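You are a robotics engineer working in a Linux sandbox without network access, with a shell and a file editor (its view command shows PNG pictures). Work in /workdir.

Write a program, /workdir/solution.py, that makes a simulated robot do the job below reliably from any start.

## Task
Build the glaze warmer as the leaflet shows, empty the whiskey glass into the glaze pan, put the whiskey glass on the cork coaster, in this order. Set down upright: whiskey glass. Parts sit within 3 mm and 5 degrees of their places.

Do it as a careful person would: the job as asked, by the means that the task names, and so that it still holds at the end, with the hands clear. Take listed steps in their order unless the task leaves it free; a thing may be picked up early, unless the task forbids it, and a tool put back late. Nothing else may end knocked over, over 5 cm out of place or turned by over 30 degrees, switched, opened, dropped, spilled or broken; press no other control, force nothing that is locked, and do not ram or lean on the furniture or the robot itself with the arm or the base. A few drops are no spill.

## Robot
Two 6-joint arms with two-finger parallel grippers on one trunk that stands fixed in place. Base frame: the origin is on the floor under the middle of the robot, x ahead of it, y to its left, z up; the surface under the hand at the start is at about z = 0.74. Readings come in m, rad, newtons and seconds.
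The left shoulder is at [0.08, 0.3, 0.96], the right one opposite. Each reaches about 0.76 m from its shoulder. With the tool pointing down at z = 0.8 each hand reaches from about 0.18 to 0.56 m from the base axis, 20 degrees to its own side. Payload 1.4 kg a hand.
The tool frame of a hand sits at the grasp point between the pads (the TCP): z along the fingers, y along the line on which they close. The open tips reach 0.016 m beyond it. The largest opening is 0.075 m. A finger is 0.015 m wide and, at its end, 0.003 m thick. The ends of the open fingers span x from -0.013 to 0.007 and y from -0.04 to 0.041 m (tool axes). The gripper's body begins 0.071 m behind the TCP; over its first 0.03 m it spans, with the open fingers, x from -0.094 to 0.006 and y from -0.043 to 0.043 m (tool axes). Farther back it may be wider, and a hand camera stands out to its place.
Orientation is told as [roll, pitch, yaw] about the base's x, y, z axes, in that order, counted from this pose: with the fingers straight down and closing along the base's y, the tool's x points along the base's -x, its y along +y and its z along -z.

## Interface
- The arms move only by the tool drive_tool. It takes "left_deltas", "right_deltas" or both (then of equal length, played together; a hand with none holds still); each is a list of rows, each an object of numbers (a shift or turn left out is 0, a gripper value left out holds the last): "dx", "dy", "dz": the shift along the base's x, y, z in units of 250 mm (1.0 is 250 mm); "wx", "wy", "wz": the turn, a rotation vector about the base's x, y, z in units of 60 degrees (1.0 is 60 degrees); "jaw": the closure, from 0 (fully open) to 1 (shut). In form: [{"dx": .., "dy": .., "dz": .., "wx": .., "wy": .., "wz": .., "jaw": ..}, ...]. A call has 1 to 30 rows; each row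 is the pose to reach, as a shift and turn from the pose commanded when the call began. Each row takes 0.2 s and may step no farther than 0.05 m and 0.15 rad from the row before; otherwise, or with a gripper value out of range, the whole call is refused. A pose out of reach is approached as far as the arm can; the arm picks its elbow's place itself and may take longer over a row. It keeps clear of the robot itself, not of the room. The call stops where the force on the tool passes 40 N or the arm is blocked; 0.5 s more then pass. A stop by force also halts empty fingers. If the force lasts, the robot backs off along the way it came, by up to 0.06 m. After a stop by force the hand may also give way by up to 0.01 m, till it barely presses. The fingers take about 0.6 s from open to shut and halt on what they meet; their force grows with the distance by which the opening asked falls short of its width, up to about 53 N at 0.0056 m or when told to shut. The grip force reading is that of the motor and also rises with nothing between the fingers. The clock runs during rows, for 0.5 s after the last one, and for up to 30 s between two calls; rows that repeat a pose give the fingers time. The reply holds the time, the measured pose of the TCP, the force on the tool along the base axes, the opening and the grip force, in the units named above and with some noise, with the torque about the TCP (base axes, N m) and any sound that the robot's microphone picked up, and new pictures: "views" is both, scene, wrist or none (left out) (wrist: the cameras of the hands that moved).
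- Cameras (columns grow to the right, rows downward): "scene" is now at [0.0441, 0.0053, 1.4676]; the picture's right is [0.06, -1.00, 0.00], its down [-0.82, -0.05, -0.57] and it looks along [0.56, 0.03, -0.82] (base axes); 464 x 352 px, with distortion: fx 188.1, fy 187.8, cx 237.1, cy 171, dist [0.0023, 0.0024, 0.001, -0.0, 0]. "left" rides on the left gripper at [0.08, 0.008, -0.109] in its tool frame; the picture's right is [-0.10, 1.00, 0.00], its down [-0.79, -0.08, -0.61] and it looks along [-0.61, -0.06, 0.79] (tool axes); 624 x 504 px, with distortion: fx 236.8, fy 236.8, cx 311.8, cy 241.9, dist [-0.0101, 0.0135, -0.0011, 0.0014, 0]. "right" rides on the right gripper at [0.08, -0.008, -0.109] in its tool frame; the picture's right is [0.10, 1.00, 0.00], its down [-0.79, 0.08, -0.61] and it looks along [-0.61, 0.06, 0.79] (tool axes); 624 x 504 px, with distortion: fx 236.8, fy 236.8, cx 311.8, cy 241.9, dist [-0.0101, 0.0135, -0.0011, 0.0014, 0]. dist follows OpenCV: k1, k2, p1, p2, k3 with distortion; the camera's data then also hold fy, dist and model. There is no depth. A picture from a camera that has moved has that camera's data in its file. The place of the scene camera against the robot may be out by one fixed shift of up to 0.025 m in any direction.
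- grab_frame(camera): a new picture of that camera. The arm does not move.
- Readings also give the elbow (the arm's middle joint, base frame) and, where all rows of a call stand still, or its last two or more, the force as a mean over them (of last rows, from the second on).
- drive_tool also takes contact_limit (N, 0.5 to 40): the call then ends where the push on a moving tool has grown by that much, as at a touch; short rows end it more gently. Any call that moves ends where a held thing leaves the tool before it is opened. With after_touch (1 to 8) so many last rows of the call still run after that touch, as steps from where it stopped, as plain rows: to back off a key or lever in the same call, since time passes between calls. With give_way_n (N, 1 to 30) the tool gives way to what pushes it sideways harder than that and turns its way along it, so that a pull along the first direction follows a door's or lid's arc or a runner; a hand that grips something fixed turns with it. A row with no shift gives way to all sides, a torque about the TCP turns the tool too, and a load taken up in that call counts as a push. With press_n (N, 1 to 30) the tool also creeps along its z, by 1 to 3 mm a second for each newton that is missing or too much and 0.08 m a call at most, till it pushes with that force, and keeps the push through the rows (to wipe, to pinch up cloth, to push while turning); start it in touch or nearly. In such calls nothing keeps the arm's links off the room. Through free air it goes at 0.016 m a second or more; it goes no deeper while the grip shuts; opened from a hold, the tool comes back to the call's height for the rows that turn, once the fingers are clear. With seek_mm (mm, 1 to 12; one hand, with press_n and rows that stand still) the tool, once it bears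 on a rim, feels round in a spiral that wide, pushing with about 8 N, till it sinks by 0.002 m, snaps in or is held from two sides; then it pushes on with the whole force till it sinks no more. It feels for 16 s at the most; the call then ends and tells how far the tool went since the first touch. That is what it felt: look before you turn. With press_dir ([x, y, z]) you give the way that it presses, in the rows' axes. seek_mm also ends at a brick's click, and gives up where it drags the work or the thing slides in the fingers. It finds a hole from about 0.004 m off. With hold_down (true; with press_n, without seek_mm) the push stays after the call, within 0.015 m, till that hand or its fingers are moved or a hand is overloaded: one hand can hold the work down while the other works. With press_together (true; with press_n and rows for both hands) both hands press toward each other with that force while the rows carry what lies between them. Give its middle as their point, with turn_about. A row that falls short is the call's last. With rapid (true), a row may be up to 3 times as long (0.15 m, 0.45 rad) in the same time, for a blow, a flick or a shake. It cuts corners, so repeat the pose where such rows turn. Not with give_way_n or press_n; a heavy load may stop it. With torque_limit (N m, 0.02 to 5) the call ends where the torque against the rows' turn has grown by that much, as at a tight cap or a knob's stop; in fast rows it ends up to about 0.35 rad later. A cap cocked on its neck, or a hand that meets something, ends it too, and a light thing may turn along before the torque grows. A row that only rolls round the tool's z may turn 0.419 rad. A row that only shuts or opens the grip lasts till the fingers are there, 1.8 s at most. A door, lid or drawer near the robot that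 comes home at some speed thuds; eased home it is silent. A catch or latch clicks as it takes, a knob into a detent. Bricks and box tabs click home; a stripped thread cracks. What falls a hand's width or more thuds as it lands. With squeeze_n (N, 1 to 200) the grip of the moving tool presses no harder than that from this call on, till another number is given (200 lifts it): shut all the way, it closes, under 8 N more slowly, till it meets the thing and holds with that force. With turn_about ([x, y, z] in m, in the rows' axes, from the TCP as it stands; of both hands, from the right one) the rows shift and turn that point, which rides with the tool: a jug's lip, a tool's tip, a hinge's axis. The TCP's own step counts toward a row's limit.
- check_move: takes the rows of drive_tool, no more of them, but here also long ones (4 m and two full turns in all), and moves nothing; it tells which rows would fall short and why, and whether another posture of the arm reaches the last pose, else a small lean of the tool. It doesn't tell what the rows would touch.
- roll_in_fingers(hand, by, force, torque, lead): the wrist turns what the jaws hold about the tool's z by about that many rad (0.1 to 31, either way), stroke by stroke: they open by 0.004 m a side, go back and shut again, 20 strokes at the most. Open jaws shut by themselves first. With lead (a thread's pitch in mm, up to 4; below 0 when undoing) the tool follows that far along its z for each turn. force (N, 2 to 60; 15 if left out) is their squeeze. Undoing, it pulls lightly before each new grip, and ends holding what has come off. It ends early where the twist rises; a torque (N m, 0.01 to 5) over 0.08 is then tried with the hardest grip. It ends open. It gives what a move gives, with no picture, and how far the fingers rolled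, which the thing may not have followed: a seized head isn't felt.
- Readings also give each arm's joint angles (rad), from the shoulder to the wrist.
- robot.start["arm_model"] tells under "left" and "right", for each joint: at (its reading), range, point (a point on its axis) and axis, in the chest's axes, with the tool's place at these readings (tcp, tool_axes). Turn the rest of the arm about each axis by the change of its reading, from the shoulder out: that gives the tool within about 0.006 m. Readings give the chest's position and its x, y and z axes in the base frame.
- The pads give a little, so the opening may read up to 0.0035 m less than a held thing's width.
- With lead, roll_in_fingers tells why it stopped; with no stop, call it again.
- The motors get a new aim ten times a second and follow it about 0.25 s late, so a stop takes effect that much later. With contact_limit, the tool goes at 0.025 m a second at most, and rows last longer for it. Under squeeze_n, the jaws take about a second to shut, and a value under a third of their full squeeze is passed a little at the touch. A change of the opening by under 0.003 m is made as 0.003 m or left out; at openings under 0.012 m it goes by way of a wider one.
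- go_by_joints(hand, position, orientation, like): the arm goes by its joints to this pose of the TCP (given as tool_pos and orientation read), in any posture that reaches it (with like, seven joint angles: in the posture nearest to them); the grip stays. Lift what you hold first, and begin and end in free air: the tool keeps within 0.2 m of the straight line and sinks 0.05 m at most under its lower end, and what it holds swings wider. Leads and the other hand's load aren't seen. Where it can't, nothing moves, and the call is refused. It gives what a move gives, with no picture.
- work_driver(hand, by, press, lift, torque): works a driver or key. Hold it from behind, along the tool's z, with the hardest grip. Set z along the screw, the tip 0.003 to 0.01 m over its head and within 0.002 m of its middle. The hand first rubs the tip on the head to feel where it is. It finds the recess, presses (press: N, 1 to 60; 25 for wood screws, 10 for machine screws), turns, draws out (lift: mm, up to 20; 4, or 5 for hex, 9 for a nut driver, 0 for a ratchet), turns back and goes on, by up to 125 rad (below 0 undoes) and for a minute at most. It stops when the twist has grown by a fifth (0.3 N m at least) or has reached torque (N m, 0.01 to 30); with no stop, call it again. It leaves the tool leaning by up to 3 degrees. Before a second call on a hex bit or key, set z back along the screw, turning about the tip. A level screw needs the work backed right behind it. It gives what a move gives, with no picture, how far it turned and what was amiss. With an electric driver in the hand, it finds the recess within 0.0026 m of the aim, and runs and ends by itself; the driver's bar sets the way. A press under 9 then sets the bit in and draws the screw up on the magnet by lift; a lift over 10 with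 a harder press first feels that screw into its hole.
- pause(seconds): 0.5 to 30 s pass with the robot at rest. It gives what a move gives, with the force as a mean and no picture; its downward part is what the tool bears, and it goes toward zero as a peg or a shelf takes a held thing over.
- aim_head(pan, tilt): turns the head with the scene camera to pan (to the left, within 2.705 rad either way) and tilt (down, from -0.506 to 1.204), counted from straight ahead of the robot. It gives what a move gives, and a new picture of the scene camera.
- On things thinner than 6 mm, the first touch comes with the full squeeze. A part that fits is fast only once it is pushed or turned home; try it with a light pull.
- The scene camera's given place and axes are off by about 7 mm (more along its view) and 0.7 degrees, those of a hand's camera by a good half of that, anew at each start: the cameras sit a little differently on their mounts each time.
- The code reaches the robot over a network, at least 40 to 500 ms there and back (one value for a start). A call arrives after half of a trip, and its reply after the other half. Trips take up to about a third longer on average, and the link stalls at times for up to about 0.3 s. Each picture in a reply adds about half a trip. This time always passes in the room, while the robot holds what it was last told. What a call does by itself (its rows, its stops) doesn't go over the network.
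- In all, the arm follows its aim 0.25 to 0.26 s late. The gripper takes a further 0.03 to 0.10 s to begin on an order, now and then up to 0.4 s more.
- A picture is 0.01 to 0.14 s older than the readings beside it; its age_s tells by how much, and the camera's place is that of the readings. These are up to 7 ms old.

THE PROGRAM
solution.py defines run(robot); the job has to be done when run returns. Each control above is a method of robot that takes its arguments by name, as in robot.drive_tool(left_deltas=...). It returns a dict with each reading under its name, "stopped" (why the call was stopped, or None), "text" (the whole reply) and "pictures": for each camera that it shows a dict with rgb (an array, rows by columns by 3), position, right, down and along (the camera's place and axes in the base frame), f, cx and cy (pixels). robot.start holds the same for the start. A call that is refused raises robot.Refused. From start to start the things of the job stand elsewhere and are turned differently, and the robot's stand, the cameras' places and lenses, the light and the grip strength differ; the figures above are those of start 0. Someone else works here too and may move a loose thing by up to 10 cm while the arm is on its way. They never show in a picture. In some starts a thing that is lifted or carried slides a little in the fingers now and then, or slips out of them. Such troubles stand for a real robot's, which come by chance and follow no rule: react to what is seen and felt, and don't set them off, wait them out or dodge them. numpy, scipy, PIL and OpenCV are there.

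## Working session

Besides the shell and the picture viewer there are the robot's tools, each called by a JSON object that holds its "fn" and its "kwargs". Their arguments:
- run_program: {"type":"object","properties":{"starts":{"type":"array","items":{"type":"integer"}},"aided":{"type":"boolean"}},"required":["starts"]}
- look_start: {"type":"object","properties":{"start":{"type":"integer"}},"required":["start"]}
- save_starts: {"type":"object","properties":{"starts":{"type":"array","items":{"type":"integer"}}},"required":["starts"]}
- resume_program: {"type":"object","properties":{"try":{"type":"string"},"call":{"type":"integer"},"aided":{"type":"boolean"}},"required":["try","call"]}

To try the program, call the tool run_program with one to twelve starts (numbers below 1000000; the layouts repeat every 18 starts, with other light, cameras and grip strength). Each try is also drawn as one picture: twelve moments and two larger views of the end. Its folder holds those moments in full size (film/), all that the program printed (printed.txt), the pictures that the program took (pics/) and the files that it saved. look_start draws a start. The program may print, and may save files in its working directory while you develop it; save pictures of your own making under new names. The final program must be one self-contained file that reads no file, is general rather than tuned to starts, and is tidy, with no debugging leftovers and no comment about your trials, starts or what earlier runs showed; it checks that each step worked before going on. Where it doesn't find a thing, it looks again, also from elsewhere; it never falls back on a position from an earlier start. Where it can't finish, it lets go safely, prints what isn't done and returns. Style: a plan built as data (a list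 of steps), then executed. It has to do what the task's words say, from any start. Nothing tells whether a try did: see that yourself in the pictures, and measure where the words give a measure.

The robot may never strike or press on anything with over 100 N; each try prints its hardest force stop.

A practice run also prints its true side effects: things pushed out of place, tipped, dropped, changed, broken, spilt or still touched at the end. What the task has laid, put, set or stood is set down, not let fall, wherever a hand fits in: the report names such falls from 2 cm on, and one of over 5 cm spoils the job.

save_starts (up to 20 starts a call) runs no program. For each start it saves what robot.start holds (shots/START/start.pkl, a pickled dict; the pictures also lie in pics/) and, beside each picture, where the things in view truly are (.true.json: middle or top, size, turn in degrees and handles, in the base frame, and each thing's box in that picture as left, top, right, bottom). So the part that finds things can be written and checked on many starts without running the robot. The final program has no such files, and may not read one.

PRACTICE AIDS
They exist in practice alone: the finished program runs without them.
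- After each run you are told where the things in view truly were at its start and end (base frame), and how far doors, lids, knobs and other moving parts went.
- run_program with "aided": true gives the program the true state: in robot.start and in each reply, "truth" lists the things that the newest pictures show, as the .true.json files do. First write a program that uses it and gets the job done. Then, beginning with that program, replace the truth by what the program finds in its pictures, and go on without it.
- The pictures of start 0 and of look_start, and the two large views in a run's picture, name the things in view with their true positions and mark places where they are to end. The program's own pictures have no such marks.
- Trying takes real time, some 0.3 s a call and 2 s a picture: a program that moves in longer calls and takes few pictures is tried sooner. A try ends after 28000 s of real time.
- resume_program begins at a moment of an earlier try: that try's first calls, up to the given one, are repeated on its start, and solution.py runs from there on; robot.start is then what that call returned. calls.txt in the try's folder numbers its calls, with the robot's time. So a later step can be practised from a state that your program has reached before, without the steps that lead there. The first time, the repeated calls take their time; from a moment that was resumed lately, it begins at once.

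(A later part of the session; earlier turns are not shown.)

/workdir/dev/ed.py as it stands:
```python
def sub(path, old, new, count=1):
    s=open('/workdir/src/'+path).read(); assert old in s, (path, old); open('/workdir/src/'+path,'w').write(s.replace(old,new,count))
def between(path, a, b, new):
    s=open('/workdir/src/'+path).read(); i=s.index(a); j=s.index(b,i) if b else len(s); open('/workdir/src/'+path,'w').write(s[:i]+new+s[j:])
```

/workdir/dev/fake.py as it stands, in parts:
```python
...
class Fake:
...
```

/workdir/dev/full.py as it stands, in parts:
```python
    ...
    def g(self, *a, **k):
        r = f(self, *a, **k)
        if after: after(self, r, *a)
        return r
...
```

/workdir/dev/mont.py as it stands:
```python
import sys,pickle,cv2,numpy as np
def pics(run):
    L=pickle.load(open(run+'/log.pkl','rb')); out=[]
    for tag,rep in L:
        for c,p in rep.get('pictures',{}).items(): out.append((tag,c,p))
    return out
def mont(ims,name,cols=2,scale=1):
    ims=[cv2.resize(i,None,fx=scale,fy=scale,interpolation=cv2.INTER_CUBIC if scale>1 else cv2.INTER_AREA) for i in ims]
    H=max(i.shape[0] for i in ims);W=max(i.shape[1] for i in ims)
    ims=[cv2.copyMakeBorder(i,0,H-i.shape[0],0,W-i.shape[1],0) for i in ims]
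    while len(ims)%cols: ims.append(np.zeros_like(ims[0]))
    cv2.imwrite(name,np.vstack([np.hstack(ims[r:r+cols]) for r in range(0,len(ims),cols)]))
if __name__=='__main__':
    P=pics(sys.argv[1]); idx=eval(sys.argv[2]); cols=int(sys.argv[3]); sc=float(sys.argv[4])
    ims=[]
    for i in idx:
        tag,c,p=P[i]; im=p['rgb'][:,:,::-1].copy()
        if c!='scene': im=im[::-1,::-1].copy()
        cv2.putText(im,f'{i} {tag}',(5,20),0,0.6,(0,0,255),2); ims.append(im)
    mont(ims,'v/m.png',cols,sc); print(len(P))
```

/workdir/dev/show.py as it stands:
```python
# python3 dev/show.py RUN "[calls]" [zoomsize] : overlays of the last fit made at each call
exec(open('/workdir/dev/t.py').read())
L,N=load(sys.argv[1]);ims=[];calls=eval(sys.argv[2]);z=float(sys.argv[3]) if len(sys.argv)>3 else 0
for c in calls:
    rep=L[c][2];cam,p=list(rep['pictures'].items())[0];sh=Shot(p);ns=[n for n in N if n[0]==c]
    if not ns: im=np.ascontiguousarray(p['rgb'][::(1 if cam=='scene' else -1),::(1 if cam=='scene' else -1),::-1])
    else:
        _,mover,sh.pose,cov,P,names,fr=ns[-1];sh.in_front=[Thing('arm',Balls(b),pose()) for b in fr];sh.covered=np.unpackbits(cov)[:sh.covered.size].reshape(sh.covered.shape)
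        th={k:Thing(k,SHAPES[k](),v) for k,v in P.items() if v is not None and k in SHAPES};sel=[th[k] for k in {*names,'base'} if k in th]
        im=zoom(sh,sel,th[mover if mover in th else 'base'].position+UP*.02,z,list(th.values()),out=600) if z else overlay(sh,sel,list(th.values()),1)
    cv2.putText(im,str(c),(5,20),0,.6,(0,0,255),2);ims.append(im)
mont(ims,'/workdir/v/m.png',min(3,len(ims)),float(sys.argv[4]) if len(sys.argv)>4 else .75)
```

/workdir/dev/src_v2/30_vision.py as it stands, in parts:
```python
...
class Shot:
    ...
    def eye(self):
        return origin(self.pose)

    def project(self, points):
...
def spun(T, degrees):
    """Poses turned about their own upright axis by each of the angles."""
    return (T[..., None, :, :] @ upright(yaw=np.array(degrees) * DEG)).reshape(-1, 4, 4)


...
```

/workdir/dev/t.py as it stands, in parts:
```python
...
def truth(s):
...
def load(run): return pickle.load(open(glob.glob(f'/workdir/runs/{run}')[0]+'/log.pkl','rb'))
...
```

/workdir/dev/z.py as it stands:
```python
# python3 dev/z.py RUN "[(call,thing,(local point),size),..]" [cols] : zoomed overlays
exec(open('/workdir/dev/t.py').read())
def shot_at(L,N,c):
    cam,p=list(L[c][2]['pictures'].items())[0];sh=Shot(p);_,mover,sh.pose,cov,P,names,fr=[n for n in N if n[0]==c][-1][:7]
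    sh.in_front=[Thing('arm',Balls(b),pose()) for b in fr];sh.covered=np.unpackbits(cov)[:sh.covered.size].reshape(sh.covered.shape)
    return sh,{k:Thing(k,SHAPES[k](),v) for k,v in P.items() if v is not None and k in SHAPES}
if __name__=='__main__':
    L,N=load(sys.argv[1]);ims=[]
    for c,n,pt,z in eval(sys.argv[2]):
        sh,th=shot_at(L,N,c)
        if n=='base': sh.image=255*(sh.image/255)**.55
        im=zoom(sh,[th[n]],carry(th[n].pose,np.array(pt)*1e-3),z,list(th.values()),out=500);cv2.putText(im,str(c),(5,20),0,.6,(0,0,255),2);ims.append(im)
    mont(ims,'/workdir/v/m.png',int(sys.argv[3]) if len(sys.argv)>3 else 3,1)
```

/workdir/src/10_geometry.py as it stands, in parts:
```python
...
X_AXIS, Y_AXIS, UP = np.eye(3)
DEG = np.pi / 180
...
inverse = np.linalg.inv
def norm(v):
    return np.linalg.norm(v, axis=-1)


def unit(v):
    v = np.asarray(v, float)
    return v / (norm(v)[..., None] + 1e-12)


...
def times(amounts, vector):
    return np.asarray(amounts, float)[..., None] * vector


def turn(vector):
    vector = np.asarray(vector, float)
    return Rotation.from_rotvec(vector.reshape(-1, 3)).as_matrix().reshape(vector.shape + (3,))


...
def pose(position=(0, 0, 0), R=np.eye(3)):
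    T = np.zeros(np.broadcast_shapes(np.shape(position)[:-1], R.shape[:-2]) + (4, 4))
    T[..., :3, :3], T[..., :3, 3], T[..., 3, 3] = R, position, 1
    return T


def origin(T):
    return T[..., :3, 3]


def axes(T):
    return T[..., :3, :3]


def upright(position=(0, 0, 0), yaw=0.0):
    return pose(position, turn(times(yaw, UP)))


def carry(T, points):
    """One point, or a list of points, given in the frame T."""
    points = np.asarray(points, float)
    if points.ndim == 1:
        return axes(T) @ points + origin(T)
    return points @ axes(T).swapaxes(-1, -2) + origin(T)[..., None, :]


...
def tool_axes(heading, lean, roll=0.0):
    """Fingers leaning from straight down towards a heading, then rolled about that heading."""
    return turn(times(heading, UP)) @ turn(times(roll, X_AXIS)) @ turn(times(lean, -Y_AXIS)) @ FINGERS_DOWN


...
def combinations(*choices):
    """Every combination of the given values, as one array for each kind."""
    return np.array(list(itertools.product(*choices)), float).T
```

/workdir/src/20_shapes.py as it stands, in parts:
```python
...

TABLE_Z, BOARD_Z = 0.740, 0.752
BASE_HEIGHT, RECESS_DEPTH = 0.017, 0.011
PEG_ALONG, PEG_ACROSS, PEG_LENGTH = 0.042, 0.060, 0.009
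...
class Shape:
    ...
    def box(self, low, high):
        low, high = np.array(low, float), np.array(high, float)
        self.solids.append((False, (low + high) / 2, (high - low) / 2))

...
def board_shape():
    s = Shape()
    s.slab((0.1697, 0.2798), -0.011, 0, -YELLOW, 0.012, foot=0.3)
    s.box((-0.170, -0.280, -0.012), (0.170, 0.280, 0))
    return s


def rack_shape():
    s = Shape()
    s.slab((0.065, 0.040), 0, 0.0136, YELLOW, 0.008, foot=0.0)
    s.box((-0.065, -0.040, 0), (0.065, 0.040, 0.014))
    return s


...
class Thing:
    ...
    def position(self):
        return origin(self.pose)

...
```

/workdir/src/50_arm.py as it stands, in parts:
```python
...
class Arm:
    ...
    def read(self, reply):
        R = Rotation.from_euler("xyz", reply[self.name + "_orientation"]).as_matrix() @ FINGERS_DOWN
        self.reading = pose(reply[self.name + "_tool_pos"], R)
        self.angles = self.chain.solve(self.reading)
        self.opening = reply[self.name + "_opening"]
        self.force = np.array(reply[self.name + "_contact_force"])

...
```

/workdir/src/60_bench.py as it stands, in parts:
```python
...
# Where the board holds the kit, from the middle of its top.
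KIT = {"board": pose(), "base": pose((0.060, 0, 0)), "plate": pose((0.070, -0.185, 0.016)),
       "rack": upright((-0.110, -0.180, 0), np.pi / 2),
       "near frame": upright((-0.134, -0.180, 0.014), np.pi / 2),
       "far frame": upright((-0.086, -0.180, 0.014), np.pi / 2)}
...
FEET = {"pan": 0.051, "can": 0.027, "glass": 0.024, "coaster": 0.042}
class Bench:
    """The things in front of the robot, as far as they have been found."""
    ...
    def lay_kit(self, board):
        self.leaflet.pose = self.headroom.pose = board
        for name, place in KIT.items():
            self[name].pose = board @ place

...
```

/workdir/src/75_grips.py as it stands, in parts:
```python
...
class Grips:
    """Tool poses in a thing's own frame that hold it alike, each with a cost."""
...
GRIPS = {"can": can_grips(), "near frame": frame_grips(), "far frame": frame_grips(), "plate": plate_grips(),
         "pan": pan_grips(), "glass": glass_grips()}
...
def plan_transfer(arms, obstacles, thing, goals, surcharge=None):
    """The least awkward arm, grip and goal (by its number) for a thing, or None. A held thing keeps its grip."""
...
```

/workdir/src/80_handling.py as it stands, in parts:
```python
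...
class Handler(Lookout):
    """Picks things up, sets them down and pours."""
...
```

View /workdir/runs/015_start10/film.png

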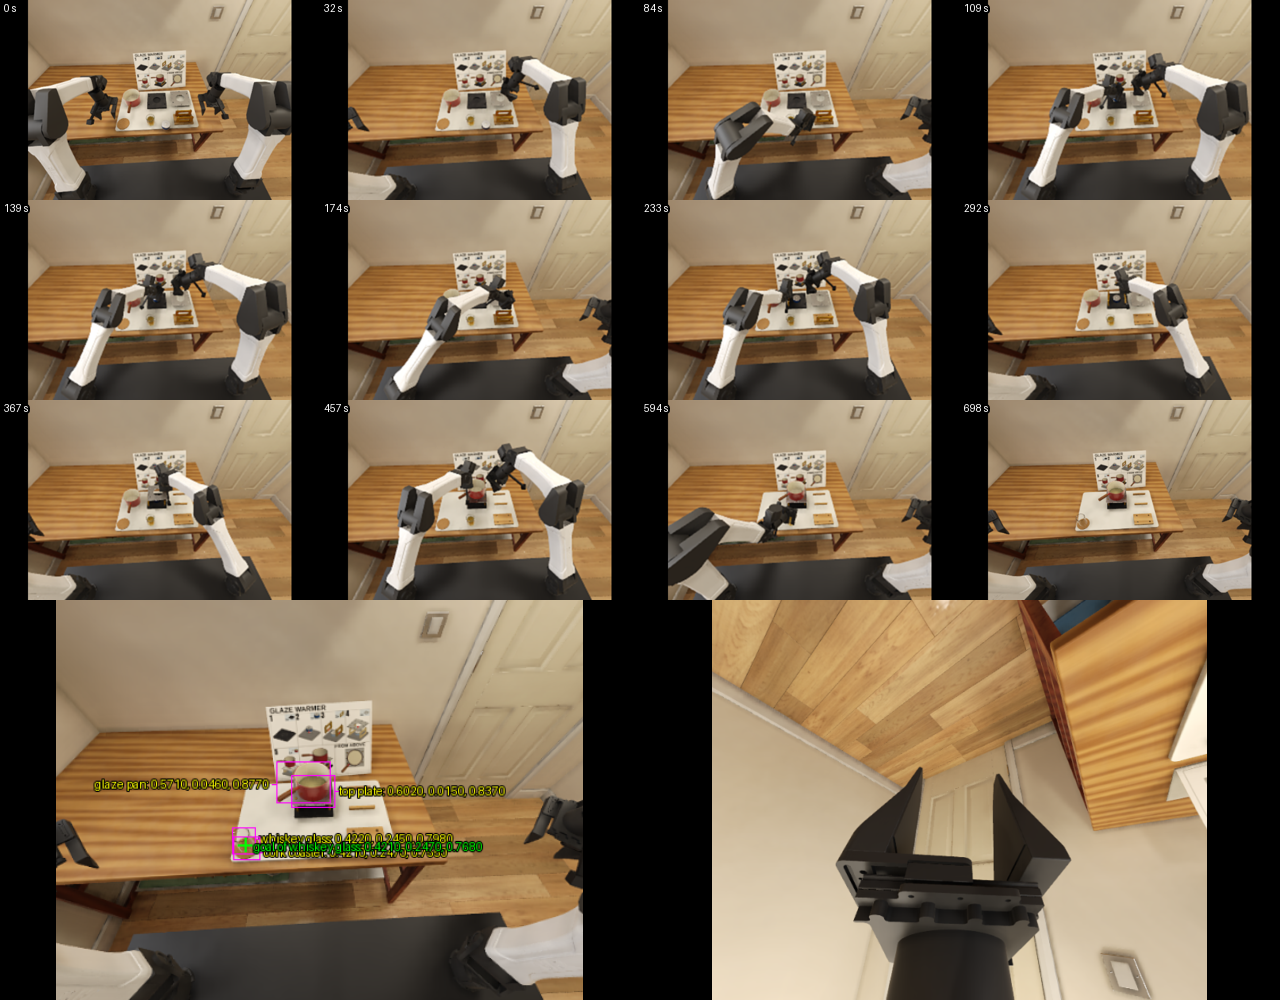

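```bash
cd /workdir; export OMP_NUM_THREADS=1 OPENBLAS_NUM_THREADS=1; awk '/===== empty/,0' runs/015_start10/dbg.txt | cut -c1-130 | grep -v "fit .*\(base\|coaster\)" | head -60; sed -n '/^\[5[2-7]\]/p' runs/015_start16/dbg.txt | cut -c1-130;  python3 - <<'E'
exec(open('/workdir/dev/t.py').read())
L,N=load('015_start16')
for c in range(52,59):
    n,k,r=L[c];print(c,r['time_s'],r['right_tool_pos'],r['right_opening'],len(k.get('right_deltas',[])),[(o['centre'],o['tilt']) for o in r.get('truth',[]) if 'frame' in o['name']])
print(L[56][2]['text'][:300])
E
```

```text
[225] ===== empty the whiskey glass into the pan t 576.4
[228]   fit [228] camera share 0.86 of 124 (-0.2 0.3 0.6 mm, -0.0 -0.1 0.0 deg) sd (0.6 0.9 0.6 mm, 0.1 0.1 0.1 deg)
[228]   fit [228] glass share 0.83 of 103 (0.0 0.1 0.3 mm, 0.0 -0.0 0.0 deg) sd (0.4 0.3 0.4 mm, 0.2 0.2 2.0 deg)
[230] fingers left 0.0745 0.1 [-0.2 -0.2 -0.1]
[231] ease left () err (-0.8 -0.7 -1.6 mm, 0.1 0.6 0.0 deg) F [-0.8  0.4 -0.1]
[232]   fit [232] camera share 0.69 of 115 (-1.1 -0.1 -0.9 mm, 0.2 0.1 -0.1 deg) sd (0.7 0.7 0.8 mm, 0.1 0.1 0.1 deg)
[232]   fit [232] camera share 0.71 of 113 (-1.2 -0.2 -0.5 mm, 0.3 0.1 -0.1 deg) sd (1.0 1.0 1.1 mm, 0.1 0.2 0.2 deg)
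[232]   fit [232] glass share 0.55 of 90 (3.4 -4.2 0.2 mm, 0.1 -0.1 -0.0 deg) sd (0.8 0.6 0.2 mm, 0.3 0.3 2.0 deg)
[232]   fit [232] glass share 0.55 of 90 (3.4 -4.2 0.2 mm, 0.1 -0.1 -0.0 deg) sd (0.8 0.6 0.2 mm, 0.3 0.3 2.0 deg)
[234] ease left () err (0.2 0.7 0.7 mm, 0.0 -0.1 0.2 deg) F [ 1.   0.6 -0.1]
[235] fingers left 0.0519 32.1 [-0.4 -0.1  0.2]
[236] ease left () err (0.5 -0.5 0.4 mm, -0.1 0.1 -0.0 deg) F [-0.1 -0.1 -1.4]
[238]   fit [238] camera share 0.62 of 128 (-0.6 0.2 -0.9 mm, 0.1 0.1 -0.0 deg) sd (0.7 0.7 0.8 mm, 0.1 0.1 0.1 deg)
[238]   fit [238] camera share 0.67 of 122 (1.7 1.1 1.4 mm, 0.2 0.5 -0.2 deg) sd (0.9 0.9 1.0 mm, 0.1 0.2 0.2 deg)
[238]   fit [238] camera share 0.66 of 63 (-0.7 0.4 -0.9 mm, 0.1 0.1 -0.0 deg) sd (0.8 1.4 0.9 mm, 0.1 0.1 0.1 deg)
[238]   fit [238] camera share 0.67 of 63 (-0.6 0.6 -0.3 mm, 0.2 0.2 -0.1 deg) sd (1.3 3.3 1.5 mm, 0.1 0.2 0.3 deg)
[238]   fit [238] glass share 0.87 of 36 (-3.8 3.1 -0.9 mm, -1.0 -1.4 -0.0 deg) sd (0.5 0.4 0.1 mm, 0.5 0.5 0.8 deg)
[238] measured 
[240] ease left () err (2.2 -3.5 -5.6 mm, 1.5 0.3 -0.8 deg) F [-0.1 -0.5 -0.8]
[241] ease left () err (-0.0 0.1 -5.7 mm, 0.4 0.3 -0.1 deg) F [ 0.7  0.  -2. ]
[242]   fit [242] camera share 0.00 of 0 (0.0 0.0 0.0 mm, 0.0 0.0 0.0 deg) sd (1.7 1.7 1.6 mm, 0.2 0.2 0.2 deg)
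[242]   fit [242] camera share 0.00 of 0 (0.0 0.0 0.0 mm, 0.0 0.0 0.0 deg) sd (1.7 1.7 1.6 mm, 0.2 0.2 0.2 deg)
[242]   fit [242] glass share 0.84 of 36 (-1.3 0.1 0.1 mm, 0.4 0.6 -0.0 deg) sd (0.6 0.3 0.1 mm, 0.5 0.5 0.8 deg)
[242] measured 
[247]   fit [247] camera share 1.00 of 88 (-1.2 -0.6 0.7 mm, -0.0 0.2 -0.0 deg) sd (0.9 1.4 0.9 mm, 0.2 0.2 0.1 deg)
[250]   fit [250] camera share 0.00 of 0 (0.0 0.0 0.0 mm, 0.0 0.0 0.0 deg) sd (1.7 1.7 1.7 mm, 0.2 0.2 0.2 deg)
[250]   fit [250] camera share 0.00 of 0 (0.0 0.0 0.0 mm, 0.0 0.0 0.0 deg) sd (1.7 1.7 1.7 mm, 0.2 0.2 0.2 deg)
[250]   fit [250] glass share 0.86 of 36 (-0.1 0.0 -0.0 mm, 0.1 0.1 -0.0 deg) sd (0.6 0.4 0.1 mm, 0.5 0.5 0.8 deg)
[250] measured 
[250] ===== set the whiskey glass on the coaster t 650.4
[250] -- seat glass left grip z-lean 64
[252] ease left () (-3.4 -1.5 64.1 mm, -0.5 -0.2 -0.0 deg) F [ 0.2  0.3 -1. ]
[254]   fit [254] camera share 0.69 of 76 (0.4 -0.8 1.3 mm, -0.1 0.1 -0.1 deg) sd (1.1 0.9 0.8 mm, 0.2 0.2 0.2 deg)
[254]   fit [254] camera share 0.72 of 76 (0.9 -0.6 2.5 mm, -0.1 0.3 -0.2 deg) sd (1.7 1.6 1.1 mm, 0.3 0.2 0.3 deg)
[255]   fit [255] camera share 0.93 of 50 (1.2 -0.9 -0.5 mm, -0.2 -0.1 -0.1 deg) sd (0.8 0.7 0.9 mm, 0.1 0.1 0.1 deg)
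[255]   fit [254, 255] glass share 0.85 of 64 (0.0 0.1 0.0 mm, 0.3 0.0 0.0 deg) sd (0.4 0.3 0.1 mm, 0.5 0.4 0.8 deg)
[255] measured (-2.7 -2.4 65.5 mm, -0.3 -0.2 0.0 deg)
[256] ease left () (1.0 -1.0 7.7 mm, -0.1 -0.3 -0.1 deg) F [ 0.2 -0.8 -2.3]
[257]   fit [257] camera share 0.50 of 75 (-0.1 -0.6 0.6 mm, -0.1 0.0 -0.0 deg) sd (1.4 0.9 0.6 mm, 0.1 0.1 0.2 deg)
[257]   fit [257] camera share 0.58 of 75 (-0.6 -1.2 2.3 mm, -0.2 0.5 -0.1 deg) sd (2.9 2.1 1.0 mm, 0.3 0.2 0.4 deg)
[257]   fit [257] camera share 0.83 of 12 (-0.5 0.4 -0.1 mm, 0.0 0.1 -0.0 deg) sd (1.5 1.1 0.8 mm, 0.2 0.1 0.2 deg)
[258]   fit [258] camera share 0.92 of 48 (-0.2 0.1 0.1 mm, -0.0 -0.0 -0.0 deg) sd (0.7 0.6 0.8 mm, 0.1 0.1 0.1 deg)
[258]   fit [257, 258] glass share 0.79 of 67 (-0.0 0.3 0.0 mm, 0.2 0.1 0.0 deg) sd (0.5 0.3 0.1 mm, 0.5 0.4 0.8 deg)
[258] measured (1.0 -0.7 7.7 mm, 0.1 -0.2 -0.1 deg)
[259] ease left () (1.6 0.1 2.2 mm, -0.0 -0.2 -0.0 deg) F [-0.3  0.3 -1. ]
[260] ease left (3.5,) (2.4 0.9 1.5 mm, 0.0 -0.8 0.1 deg) F [0.4 0.3 1.5]
[261]   fit [261] camera share 0.49 of 77 (-0.2 -0.6 1.2 mm, -0.1 0.1 -0.0 deg) sd (0.7 1.0 0.6 mm, 0.1 0.1 0.2 deg)
[261]   fit [261] camera share 0.54 of 78 (0.3 -1.9 2.7 mm, -0.1 0.4 -0.0 deg) sd (1.2 2.1 0.8 mm, 0.2 0.1 0.4 deg)
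[261]   fit [261] camera share 0.82 of 14 (0.7 0.1 0.7 mm, 0.0 0.1 -0.0 deg) sd (0.9 1.1 0.7 mm, 0.2 0.1 0.2 deg)
[262]   fit [262] camera share 0.92 of 47 (0.2 -0.0 -0.0 mm, -0.0 -0.0 -0.0 deg) sd (0.7 0.6 0.7 mm, 0.1 0.1 0.1 deg)
[262]   fit [261, 262] glass share 0.79 of 69 (0.2 0.1 -0.1 mm, 0.1 -0.1 0.0 deg) sd (0.5 0.4 0.1 mm, 0.5 0.4 0.8 deg)
[262] measured (2.6 1.0 1.4 mm, 0.1 -0.9 0.1 deg)
[263] fingers left 0.0749 0.0 [-0.2  0.4 -0.6]
[265]   fit [265] camera share 0.65 of 70 (0.4 -0.2 0.8 mm, -0.1 0.0 0.0 deg) sd (1.2 0.8 0.8 mm, 0.2 0.2 0.2 deg)
[265]   fit [265] camera share 0.67 of 70 (1.0 -0.2 1.7 mm, -0.1 0.3 -0.0 deg) sd (2.2 1.7 1.1 mm, 0.3 0.2 0.3 deg)
[266]   fit [266] camera share 0.93 of 48 (-0.0 0.1 0.1 mm, 0.0 -0.0 -0.0 deg) sd (0.6 0.5 0.7 mm, 0.1 0.1 0.1 deg)
[266]   fit [265, 266] glass share 0.69 of 113 (2.7 1.2 1.1 mm, 0.1 -0.2 0.0 deg) sd (0.3 0.2 0.2 mm, 0.3 0.4 3.0 deg)
[266]    truth whiskey glass [0.422, 0.245, 0.798] -139.0 0 [0.758, 0.838]
[53] ease right () err (1.2 -0.1 1.0 mm, 0.0 -0.2 0.1 deg) F [0.5 0.3 1.1]
[54] fingers right 0.0078 60.0 [-0.2  0.1  0. ]
[55] ease right () err (-0.1 0.1 0.3 mm, 0.1 -0.0 -0.1 deg) F [-0.9  0.8 -1.4]
[56] TROUBLE the right hand was stopped: stopped in row 9 (right hand): the held thing left the tool; the commanded pose is now th
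[57] fingers right 0.0299 0.0 [-0.1  0.  -0.3]
52 157.2 [0.4077, -0.2167, 0.8206] 0.0299 9 [([0.358, -0.215, 0.797], 0), ([0.406, -0.215, 0.797], 0)]
53 160.3 [0.4059, -0.2159, 0.818] 0.0299 12 [([0.358, -0.215, 0.797], 0), ([0.406, -0.215, 0.797], 0)]
54 161.7 [0.4056, -0.2159, 0.8179] 0.0078 2 [([0.358, -0.215, 0.797], 0), ([0.407, -0.215, 0.797], 0)]
55 164.9 [0.4055, -0.2158, 0.8182] 0.0078 12 [([0.358, -0.215, 0.797], 0), ([0.407, -0.215, 0.797], 0)]
56 167.3 [0.4078, -0.216, 0.8733] 0.0 9 [([0.358, -0.215, 0.797], 0), ([0.404, -0.216, 0.797], 3)]
57 168.7 [0.4077, -0.2158, 0.8728] 0.0299 2 [([0.358, -0.215, 0.797], 0), ([0.406, -0.216, 0.797], 0)]
58 171.3 [0.4067, -0.2161, 0.9201] 0.0299 9 [([0.358, -0.215, 0.797], 0), ([0.406, -0.216, 0.797], 0)]
time_s: 167.3
left_tool_pos: [0.2901, 0.5503, 0.977]
left_orientation: [-0.002, -0.36, 0.655]
left_contact_force: [0.4, -0.3, 0.3]
left_wrist_torque: [0.0, -0.02, -0.01]
left_opening: 0.0751
left_grasp_force: 0.1
left_joint angles: [-0.838, 0.096, 0.0, 1.735, 0.956, 1.504, -0.171]
left_elbow: [0.090
```

```bash
cd /workdir; export OMP_NUM_THREADS=1 OPENBLAS_NUM_THREADS=1; python3 dev/show.py 015_start10 "[242,247,250,232,257,266]" 0 0.75; sed -n '/^\[19[0-9]\]/p;/^\[20[0-4]\]/p' runs/015_start0/dbg.txt | cut -c1-130 | grep -v "fit .*\(base\|coaster\|glass\)"
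```

```text
[190] ease left () (1.9 -0.9 18.7 mm, -0.1 -0.1 -0.1 deg) F [-2.5  1.1 -3.7]
[191] ease left () (-2.5 0.4 16.0 mm, 0.1 0.1 -0.1 deg) F [-0.8  0.2 -2.9]
[192]   fit [192] camera share 0.00 of 0 (0.0 0.0 0.0 mm, 0.0 0.0 0.0 deg) sd (1.7 1.7 1.7 mm, 0.2 0.2 0.2 deg)
[192]   fit [192] camera share 0.00 of 0 (0.0 0.0 0.0 mm, 0.0 0.0 0.0 deg) sd (1.7 1.7 1.7 mm, 0.2 0.2 0.2 deg)
[193]   fit [193] camera share 0.82 of 116 (-0.2 -0.1 -0.0 mm, -0.0 -0.0 -0.1 deg) sd (0.9 0.6 0.6 mm, 0.1 0.1 0.1 deg)
[193]   fit [192, 193] pan share 0.85 of 186 (-0.1 0.3 0.1 mm, 0.1 -0.1 0.0 deg) sd (0.1 0.2 0.1 mm, 0.1 0.1 0.1 deg)
[193] measured (-2.6 0.6 16.2 mm, 0.1 0.0 -0.0 deg)
[194] ease left () (0.8 -0.7 14.6 mm, 0.1 -0.0 0.1 deg) F [-0.3  0.4 -3.3]
[195] ease left () (0.7 0.9 14.1 mm, 0.0 0.0 -0.1 deg) F [ 1.  -0.1 -2.8]
[196] ease left () (-0.1 -0.1 14.2 mm, -0.0 -0.0 0.1 deg) F [-0.9  1.3 -4.4]
[197] ease left () (-1.3 -0.9 5.1 mm, 0.1 0.1 0.1 deg) F [-0.4  0.4 -3.7]
[198] ease left (5.3,) (-2.0 -2.3 -0.8 mm, -0.3 -0.0 -0.2 deg) F [-1.7  0.8 -0.8]
[199]   fit [199] camera share 0.00 of 0 (0.0 0.0 0.0 mm, 0.0 0.0 0.0 deg) sd (1.7 1.7 1.7 mm, 0.2 0.2 0.2 deg)
[199]   fit [199] camera share 0.00 of 0 (0.0 0.0 0.0 mm, 0.0 0.0 0.0 deg) sd (1.7 1.7 1.7 mm, 0.2 0.2 0.2 deg)
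[200]   fit [200] camera share 0.83 of 116 (-0.2 0.2 -0.2 mm, 0.0 -0.0 0.0 deg) sd (0.8 0.5 0.6 mm, 0.1 0.1 0.1 deg)
[200]   fit [199, 200] pan share 0.82 of 199 (0.2 -0.1 0.1 mm, -0.0 -0.1 0.1 deg) sd (0.2 0.2 0.1 mm, 0.1 0.1 0.1 deg)
[200] measured (-1.2 -1.5 -0.8 mm, -0.4 -0.1 -0.0 deg)
[201] fingers left 0.0305 0.1 [ 1.3 -0.8  0.4]
[203]   fit [203] camera share 1.00 of 29 (-0.2 -0.5 0.8 mm, -0.1 -0.0 -0.0 deg) sd (1.1 1.3 0.7 mm, 0.1 0.2 0.2 deg)
[204]   fit [204] camera share 0.83 of 116 (-0.1 0.1 -0.1 mm, -0.0 -0.0 -0.0 deg) sd (0.8 0.5 0.5 mm, 0.1 0.1 0.1 deg)
[204]   fit [203, 204] pan share 0.83 of 210 (-1.7 -2.6 -0.4 mm, -0.3 -0.0 -0.4 deg) sd (0.2 0.2 0.1 mm, 0.1 0.1 0.1 deg)
[204] TROUBLE the pan sits off its place
```

View /workdir/v/m.png

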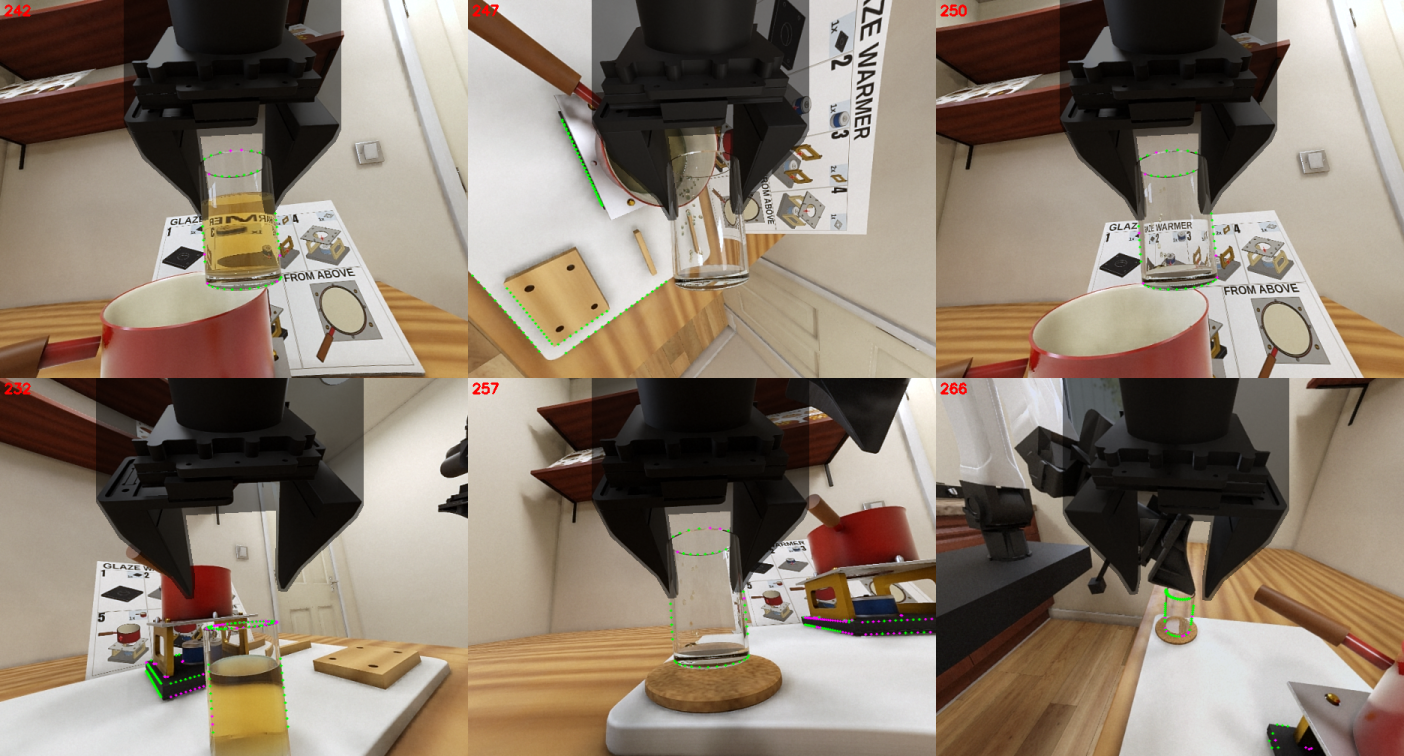

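```bash
cd /workdir; export OMP_NUM_THREADS=1 OPENBLAS_NUM_THREADS=1; cat > dev/b10.py <<'E'
__name__='x';exec(open('/workdir/dev/z.py').read())
def clearness(shot, glass):
    across = unit(np.cross(UP, glass.position - shot.eye))
    def blueness(offsets):
        aside, z = combinations(offsets, (0.010, 0.013, 0.016, 0.019))
        colours = shot.colours(shot.project(carry(glass.pose, times(z, UP)) + times(aside, across))[None])[0]
        return np.median((colours[:, 2] + 5) / (colours[:, 0] + 5))
    return blueness(np.linspace(-0.016, 0.016, 9)), blueness((-0.036,-.033, -0.030)), blueness((0.030,.033, 0.036))
for d in sorted(glob.glob('/workdir/runs/01[45]*')):
    L,N=load(d.split('/')[-1]);o=[]
    for c in sorted({n[0] for n in N if n[1]=='glass'}):
        sh,th=shot_at(L,N,c);g=th['glass']
        if g.position[2]>.78 and norm(sh.eye-g.position)<.17: o.append('%d: %.2f (%.2f %.2f)'%(c,*clearness(sh,g)))
    print(d[-11:],' | '.join(o))
E
python3 dev/b10.py; python3 dev/show.py 015_start10 "[228]" 0 1.5
```

```text
/014_start1 183: 0.47 (2.20 0.96) | 187: 0.38 (0.84 0.94) | 190: 0.39 (0.84 0.92) | 193: 0.38 (0.84 0.94)
014_start11 204: 0.24 (0.68 0.52) | 209: 0.34 (0.98 0.94) | 212: 0.35 (0.97 0.94) | 215: 0.34 (0.98 0.94)
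/014_start5 201: 0.32 (0.51 0.54) | 205: 0.37 (0.99 0.83) | 208: 0.37 (0.99 0.82) | 211: 0.38 (0.98 0.82)
/014_start6 187: 0.31 (0.57 0.93) | 191: 0.36 (0.86 1.00) | 194: 0.34 (0.83 0.96) | 197: 0.34 (0.83 0.97)
/015_start0 247: 0.25 (0.54 0.62) | 250: 0.28 (0.46 0.53) | 258: 0.80 (0.99 0.76) | 262: 0.58 (0.54 0.64)
015_start10 238: 0.32 (0.76 0.74) | 242: 0.39 (0.89 0.94) | 250: 0.98 (0.57 0.95) | 254: 0.79 (0.99 0.67)
015_start16 
/015_start9 219: 0.31 (0.51 0.65) | 225: 0.38 (0.94 0.97) | 233: 0.98 (0.96 1.00) | 237: 0.80 (0.75 0.81)
```

View /workdir/v/m.png

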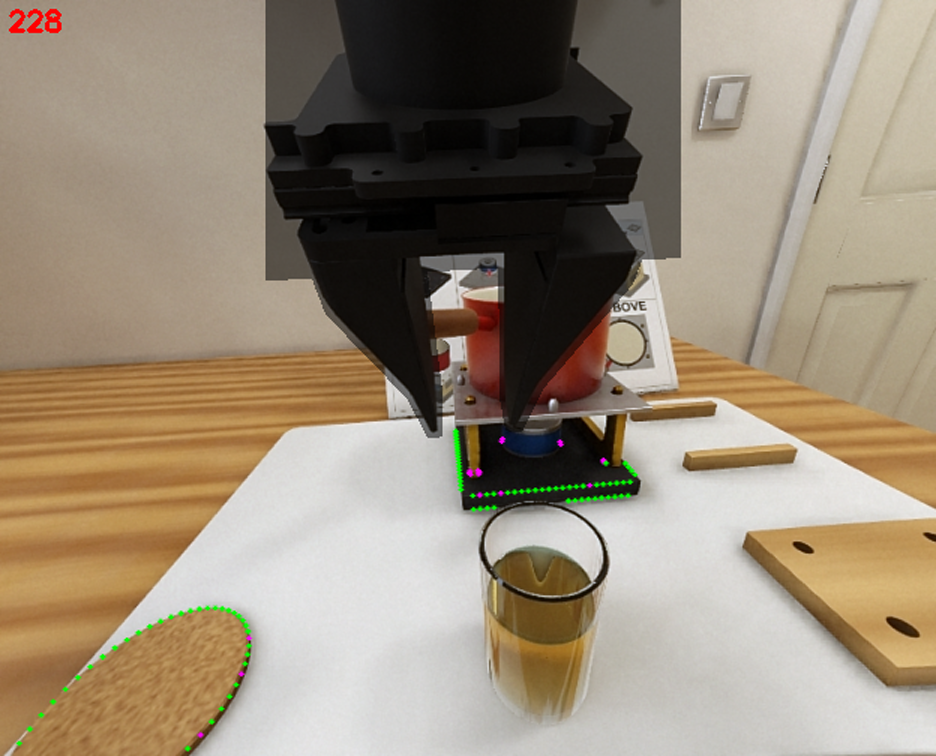

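```bash
cd /workdir; export OMP_NUM_THREADS=1 OPENBLAS_NUM_THREADS=1; python3 - <<'E'
__name__='x';exec(open('/workdir/dev/z.py').read())
L,N=load('015_start10');sh,th=shot_at(L,N,228)
for u,v in ((686,456),(797,449),(683,450),(787,444),(716,404),(708,400),(640,408)):
    p=np.array([623-u/1.5,503-v/1.5]);r=axes(sh.pose)@np.r_[(p-sh.centre)/sh.focal,1];q=sh.eye+r*(.768-sh.eye[2])/r[2]
    print(carry(inverse(th['board'].pose),q))
E
```

```text
[ 0.0167 -0.1309  0.016 ]
[ 0.0133 -0.2323  0.016 ]
[ 0.0264 -0.1345  0.016 ]
[ 0.0223 -0.2314  0.016 ]
[ 0.1134 -0.2317  0.016 ]
[ 0.1253 -0.2307  0.016 ]
[ 0.1178 -0.1432  0.016 ]
```

```bash
cd /workdir; export OMP_NUM_THREADS=1 OPENBLAS_NUM_THREADS=1; python3 - <<'E'
exec(open('/workdir/dev/ed.py').read())
sub('20_shapes.py','''    s.box((-0.170, -0.280, -0.012), (0.170, 0.280, 0))
''','''    s.box((-0.170, -0.280, -0.012), (0.170, 0.280, 0))
    for rail in (0.020, 0.120):
        s.box((rail - 0.005, -0.235, 0), (rail + 0.005, -0.135, RAIL_HEIGHT))
''')
sub('20_shapes.py','TABLE_Z, BOARD_Z = 0.740, 0.752\n','TABLE_Z, BOARD_Z, RAIL_HEIGHT, RACK_HEIGHT = 0.740, 0.752, 0.016, 0.014\n')
sub('20_shapes.py','s.box((-0.065, -0.040, 0), (0.065, 0.040, 0.014))','s.box((-0.065, -0.040, 0), (0.065, 0.040, RACK_HEIGHT))')
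sub('60_bench.py','-0.185, 0.016))','-0.185, RAIL_HEIGHT))')
sub('60_bench.py','-0.180, 0.014)','-0.180, RACK_HEIGHT)',2)
E
cat > dev/p2.py <<'E'
exec(open('/workdir/dev/t.py').read());exec(open('/workdir/dev/fake.py').read())
j=Handler(Fake(0))
flips=np.array([pose(UP*.031,turn(v*np.pi))@pose(-UP*.031) for v in (0*UP,X_AXIS,Y_AXIS,UP)])
def fam(kind):
    if kind in 'AN':
        x,lean=combinations((-.045,.045),np.arange(35,76,5)*DEG*(1 if kind=='A' else -1))
        P=pose(np.c_[x,-.014*np.sign(lean),.035+0*x],tool_axes(np.pi/2,lean))
    else:
        z,x,lean,roll=combinations((.0545,),(-.015,0,.015),np.arange(-45,46,15)*DEG,(1,-1))
        R=turn(times(lean,UP))@turn(times(roll*np.pi/2,Y_AXIS))@tool_axes(np.pi/2,np.pi/2)
        P=pose(np.c_[x,-.016+0*x,z],R)
    return (flips[:,None]@P).reshape(-1,4,4)
for s in (4,5,10,12,17,1):
    j.bench=b=Bench();T=truth(s);b.lay_kit(T['board'])
    for n in FEET: b[n].pose=T[n]
    b['can'].pose=b['base'].pose@pose(UP*.006);b['near frame'].pose=None;th=b['far frame'];o=[]
    for kind in 'ANB':
      P=fam(kind);GRIPS['far frame']=Grips(P,np.zeros(len(P)),.04,.018,200,3)
      for y in (.06,-.06):
        goals=(spun(b['base'].pose@pose((0,y,.017)),(0,180))[:,None]@flips[:2]).reshape(-1,4,4);r=''
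        for yaw in range(0,180,30):
            th.pose=T['board']@upright((-.11,-.18,.018),yaw*DEG)@pose(R=turn(X_AXIS*np.pi/2))@pose(-UP*.031)
            p=plan_transfer(j.arms,b.obstacles,th,goals);r+=(p.arm.name[0] if p.cost>3 else p.arm.name[0].upper()) if p else '.'
        o.append(kind+'%+d '%(y*100)+r)
    print(s,origin(T['base'])[:2],' | '.join(o))
E
python3 dev/p2.py
```

```text
4 [ 0.502 -0.085] A+6 RRr..R | A-6 RRr..R | N+6 ...... | N-6 RRR.RR | B+6 ...... | B-6 ......
5 [ 0.552 -0.035] A+6 RR...r | A-6 RR...r | N+6 ...... | N-6 RRRRRR | B+6 ...... | B-6 ......
10 [0.602 0.015] A+6 rr.... | A-6 RR.... | N+6 ...... | N-6 RRRRRR | B+6 ...... | B-6 ......
12 [ 0.452 -0.135] A+6 RRrrrR | A-6 RRrrrR | N+6 ...... | N-6 RR...R | B+6 ...... | B-6 ......
17 [0.452 0.015] A+6 RRrr.r | A-6 RRrrll | N+6 ...... | N-6 Rr...R | B+6 ...... | B-6 ......
1 [ 0.602 -0.135] A+6 RR...R | A-6 RR...R | N+6 ...... | N-6 RRRRRR | B+6 ...... | B-6 ......
```

```bash
cd /workdir; for d in runs/014* runs/015*; do awk '/=====/{s=$4" "$5} /fingers/{if($5>15) printf "%s %s/%s | ", s,$4,$5}' $d/dbg.txt; echo; done; cat > dev/stat.py <<'E'
# python3 dev/stat.py RUNGLOB : true errors of the parts as last seen, troubles, things moved by others
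exec(open('/workdir/dev/t.py').read())
for d in sorted(glob.glob('/workdir/runs/'+sys.argv[1]+'*')):
    try: L,N=load(d.split('/')[-1])
    except Exception as e: print(d,'no log');continue
    last={}
    for n,k,r in L:
        fr=[]
        for o in r.get('truth',[]):
            nm=o['name'].split()[-1]
            if nm=='frame':
                if 'base' in last and abs(o['centre'][0]-last['base']['centre'][0])<.02: last['frame%+d'%np.sign(o['centre'][1]-last['base']['centre'][1])]=o
            else: last[nm]=o
    if 'base' not in last: continue
    B=np.array(last['base']['centre']);by=(last['base']['yaw']+90)*DEG;o=[]
    for nm,at,yaw,sym in (('can',(0,0,.018),0,1e-9),('frame+1',(0,.06,.04),90,180),('frame-1',(0,-.06,.04),90,180),('plate',(0,0,.077),90,180),('pan',(0,0,.117),135,360)):
        if nm not in last: o.append(nm+' -');continue
        t=last[nm];c=np.array(t['centre'])
        if nm=='pan': c[:2]-=.0455*np.array([np.cos(t['yaw']*DEG),np.sin(t['yaw']*DEG)])
        e=(c-B-turn(UP*by)@np.array(at))*1e3;o.append('%s %.1f/%.0f/%.0f/%d'%(nm,norm(e[:2]),e[2],(t['yaw']-by/DEG-yaw+sym/2)%sym-sym/2,t['tilt']))
    e=(np.array(last['glass']['centre'])-last['coaster']['centre'])*1e3;o.append('glass %.1f/%.0f/%d'%(norm(e[:2]),e[2],last['glass']['tilt']))
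    print(d.split('/')[-1],' '.join(o))
E
python3 dev/stat.py "01[45]"
```

```text
the fuel 0.0545/37.0 | a side 0.0076/58.2 | a side 0.0076/58.0 | the top 0.0370/58.0 | the pan 0.0056/58.6 | the whiskey 0.0521/34.5 | the whiskey glass/does | the whiskey glass/does | the whiskey glass/does | the whiskey glass/does | 
the fuel 0.0551/36.3 | the fuel 0.0546/35.4 | a side 0.0077/53.1 | a side 0.0077/52.9 | the top 0.0367/52.8 | the pan 0.0058/52.9 | the whiskey 0.0524/31.6 | the whiskey glass/does | the whiskey glass/does | the whiskey glass/does | the whiskey glass/does | 
the fuel 0.0547/33.4 | a side 0.0077/56.0 | a side far/frame | a side 0.0077/56.2 | a side near/frame | the top 0.0368/56.3 | the pan 0.0058/55.7 | the whiskey 0.0525/34.2 | the whiskey glass/does | the whiskey glass/does | the whiskey glass/does | the whiskey glass/does | 
the fuel 0.0549/35.8 | a side 0.0078/52.0 | a side far/frame | a side 0.0078/52.0 | a side near/frame | the top 0.0369/52.3 | the pan 0.0045/52.3 | the whiskey 0.0522/30.8 | the whiskey glass/does | the whiskey glass/does | the whiskey glass/does | the whiskey glass/does | 
the fuel 0.0548/35.6 | a side 0.0078/52.8 | a side 0.0078/53.0 | the top 0.0367/52.7 | the pan 0.0043/52.7 | the pan 0.0043/52.6 | the whiskey 0.0516/31.0 | 
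the fuel 0.0546/32.4 | a side 0.0078/54.1 | a side 0.0078/53.6 | the top 0.0367/53.8 | the pan 0.0059/54.1 | the whiskey 0.0519/32.1 | 
the fuel 0.0542/35.2 | a side 0.0078/60.0 | 
the fuel 0.0551/36.9 | a side 0.0080/49.9 | a side 0.0076/50.6 | the top 0.0369/49.9 | the pan 0.0046/49.6 | the pan 0.0046/49.7 | the whiskey 0.0517/29.6 | 
014_start1 can 1.4/0/0/0 frame+1 1.0/0/0/0 frame-1 0.0/0/0/0 plate 1.0/-0/0/0 pan 2.4/-0/1/0 glass 606.8/182/3
014_start11 can 0.0/0/-0/0 frame+1 0.0/0/0/0 frame-1 0.0/0/0/0 plate 1.0/-0/0/0 pan 2.3/-0/0/0 glass 630.8/181/2
014_start5 can 1.4/0/-0/0 frame+1 1.0/0/0/0 frame-1 1.0/0/1/0 plate 1.0/-0/0/0 pan 2.3/-0/0/0 glass 712.3/186/2
014_start6 can 1.0/0/0/0 frame+1 1.0/0/0/0 frame-1 0.0/0/-1/0 plate 1.0/-0/0/0 pan 2.2/-0/0/0 glass 278.7/180/2
015_start0 can 1.0/0/0/0 frame+1 0.0/0/0/0 frame-1 0.0/0/1/0 plate 0.0/-0/0/0 pan 1.2/-0/0/0 glass 1.4/43/0
015_start10 can 0.0/0/0/0 frame+1 0.0/0/0/0 frame-1 0.0/0/0/0 plate 0.0/-0/-1/0 pan 1.8/-0/-1/0 glass 2.2/43/0
015_start16 can 1.0/0/-0/0 frame+1 - frame-1 - plate 185.3/-63/0/0 pan 280.1/-93/-30/15 glass 132.2/37/0
015_start9 can 0.0/0/-0/0 frame+1 1.0/0/0/0 frame-1 0.0/0/0/0 plate 1.0/-0/0/0 pan 1.2/-0/0/0 glass 1.4/43/0
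```

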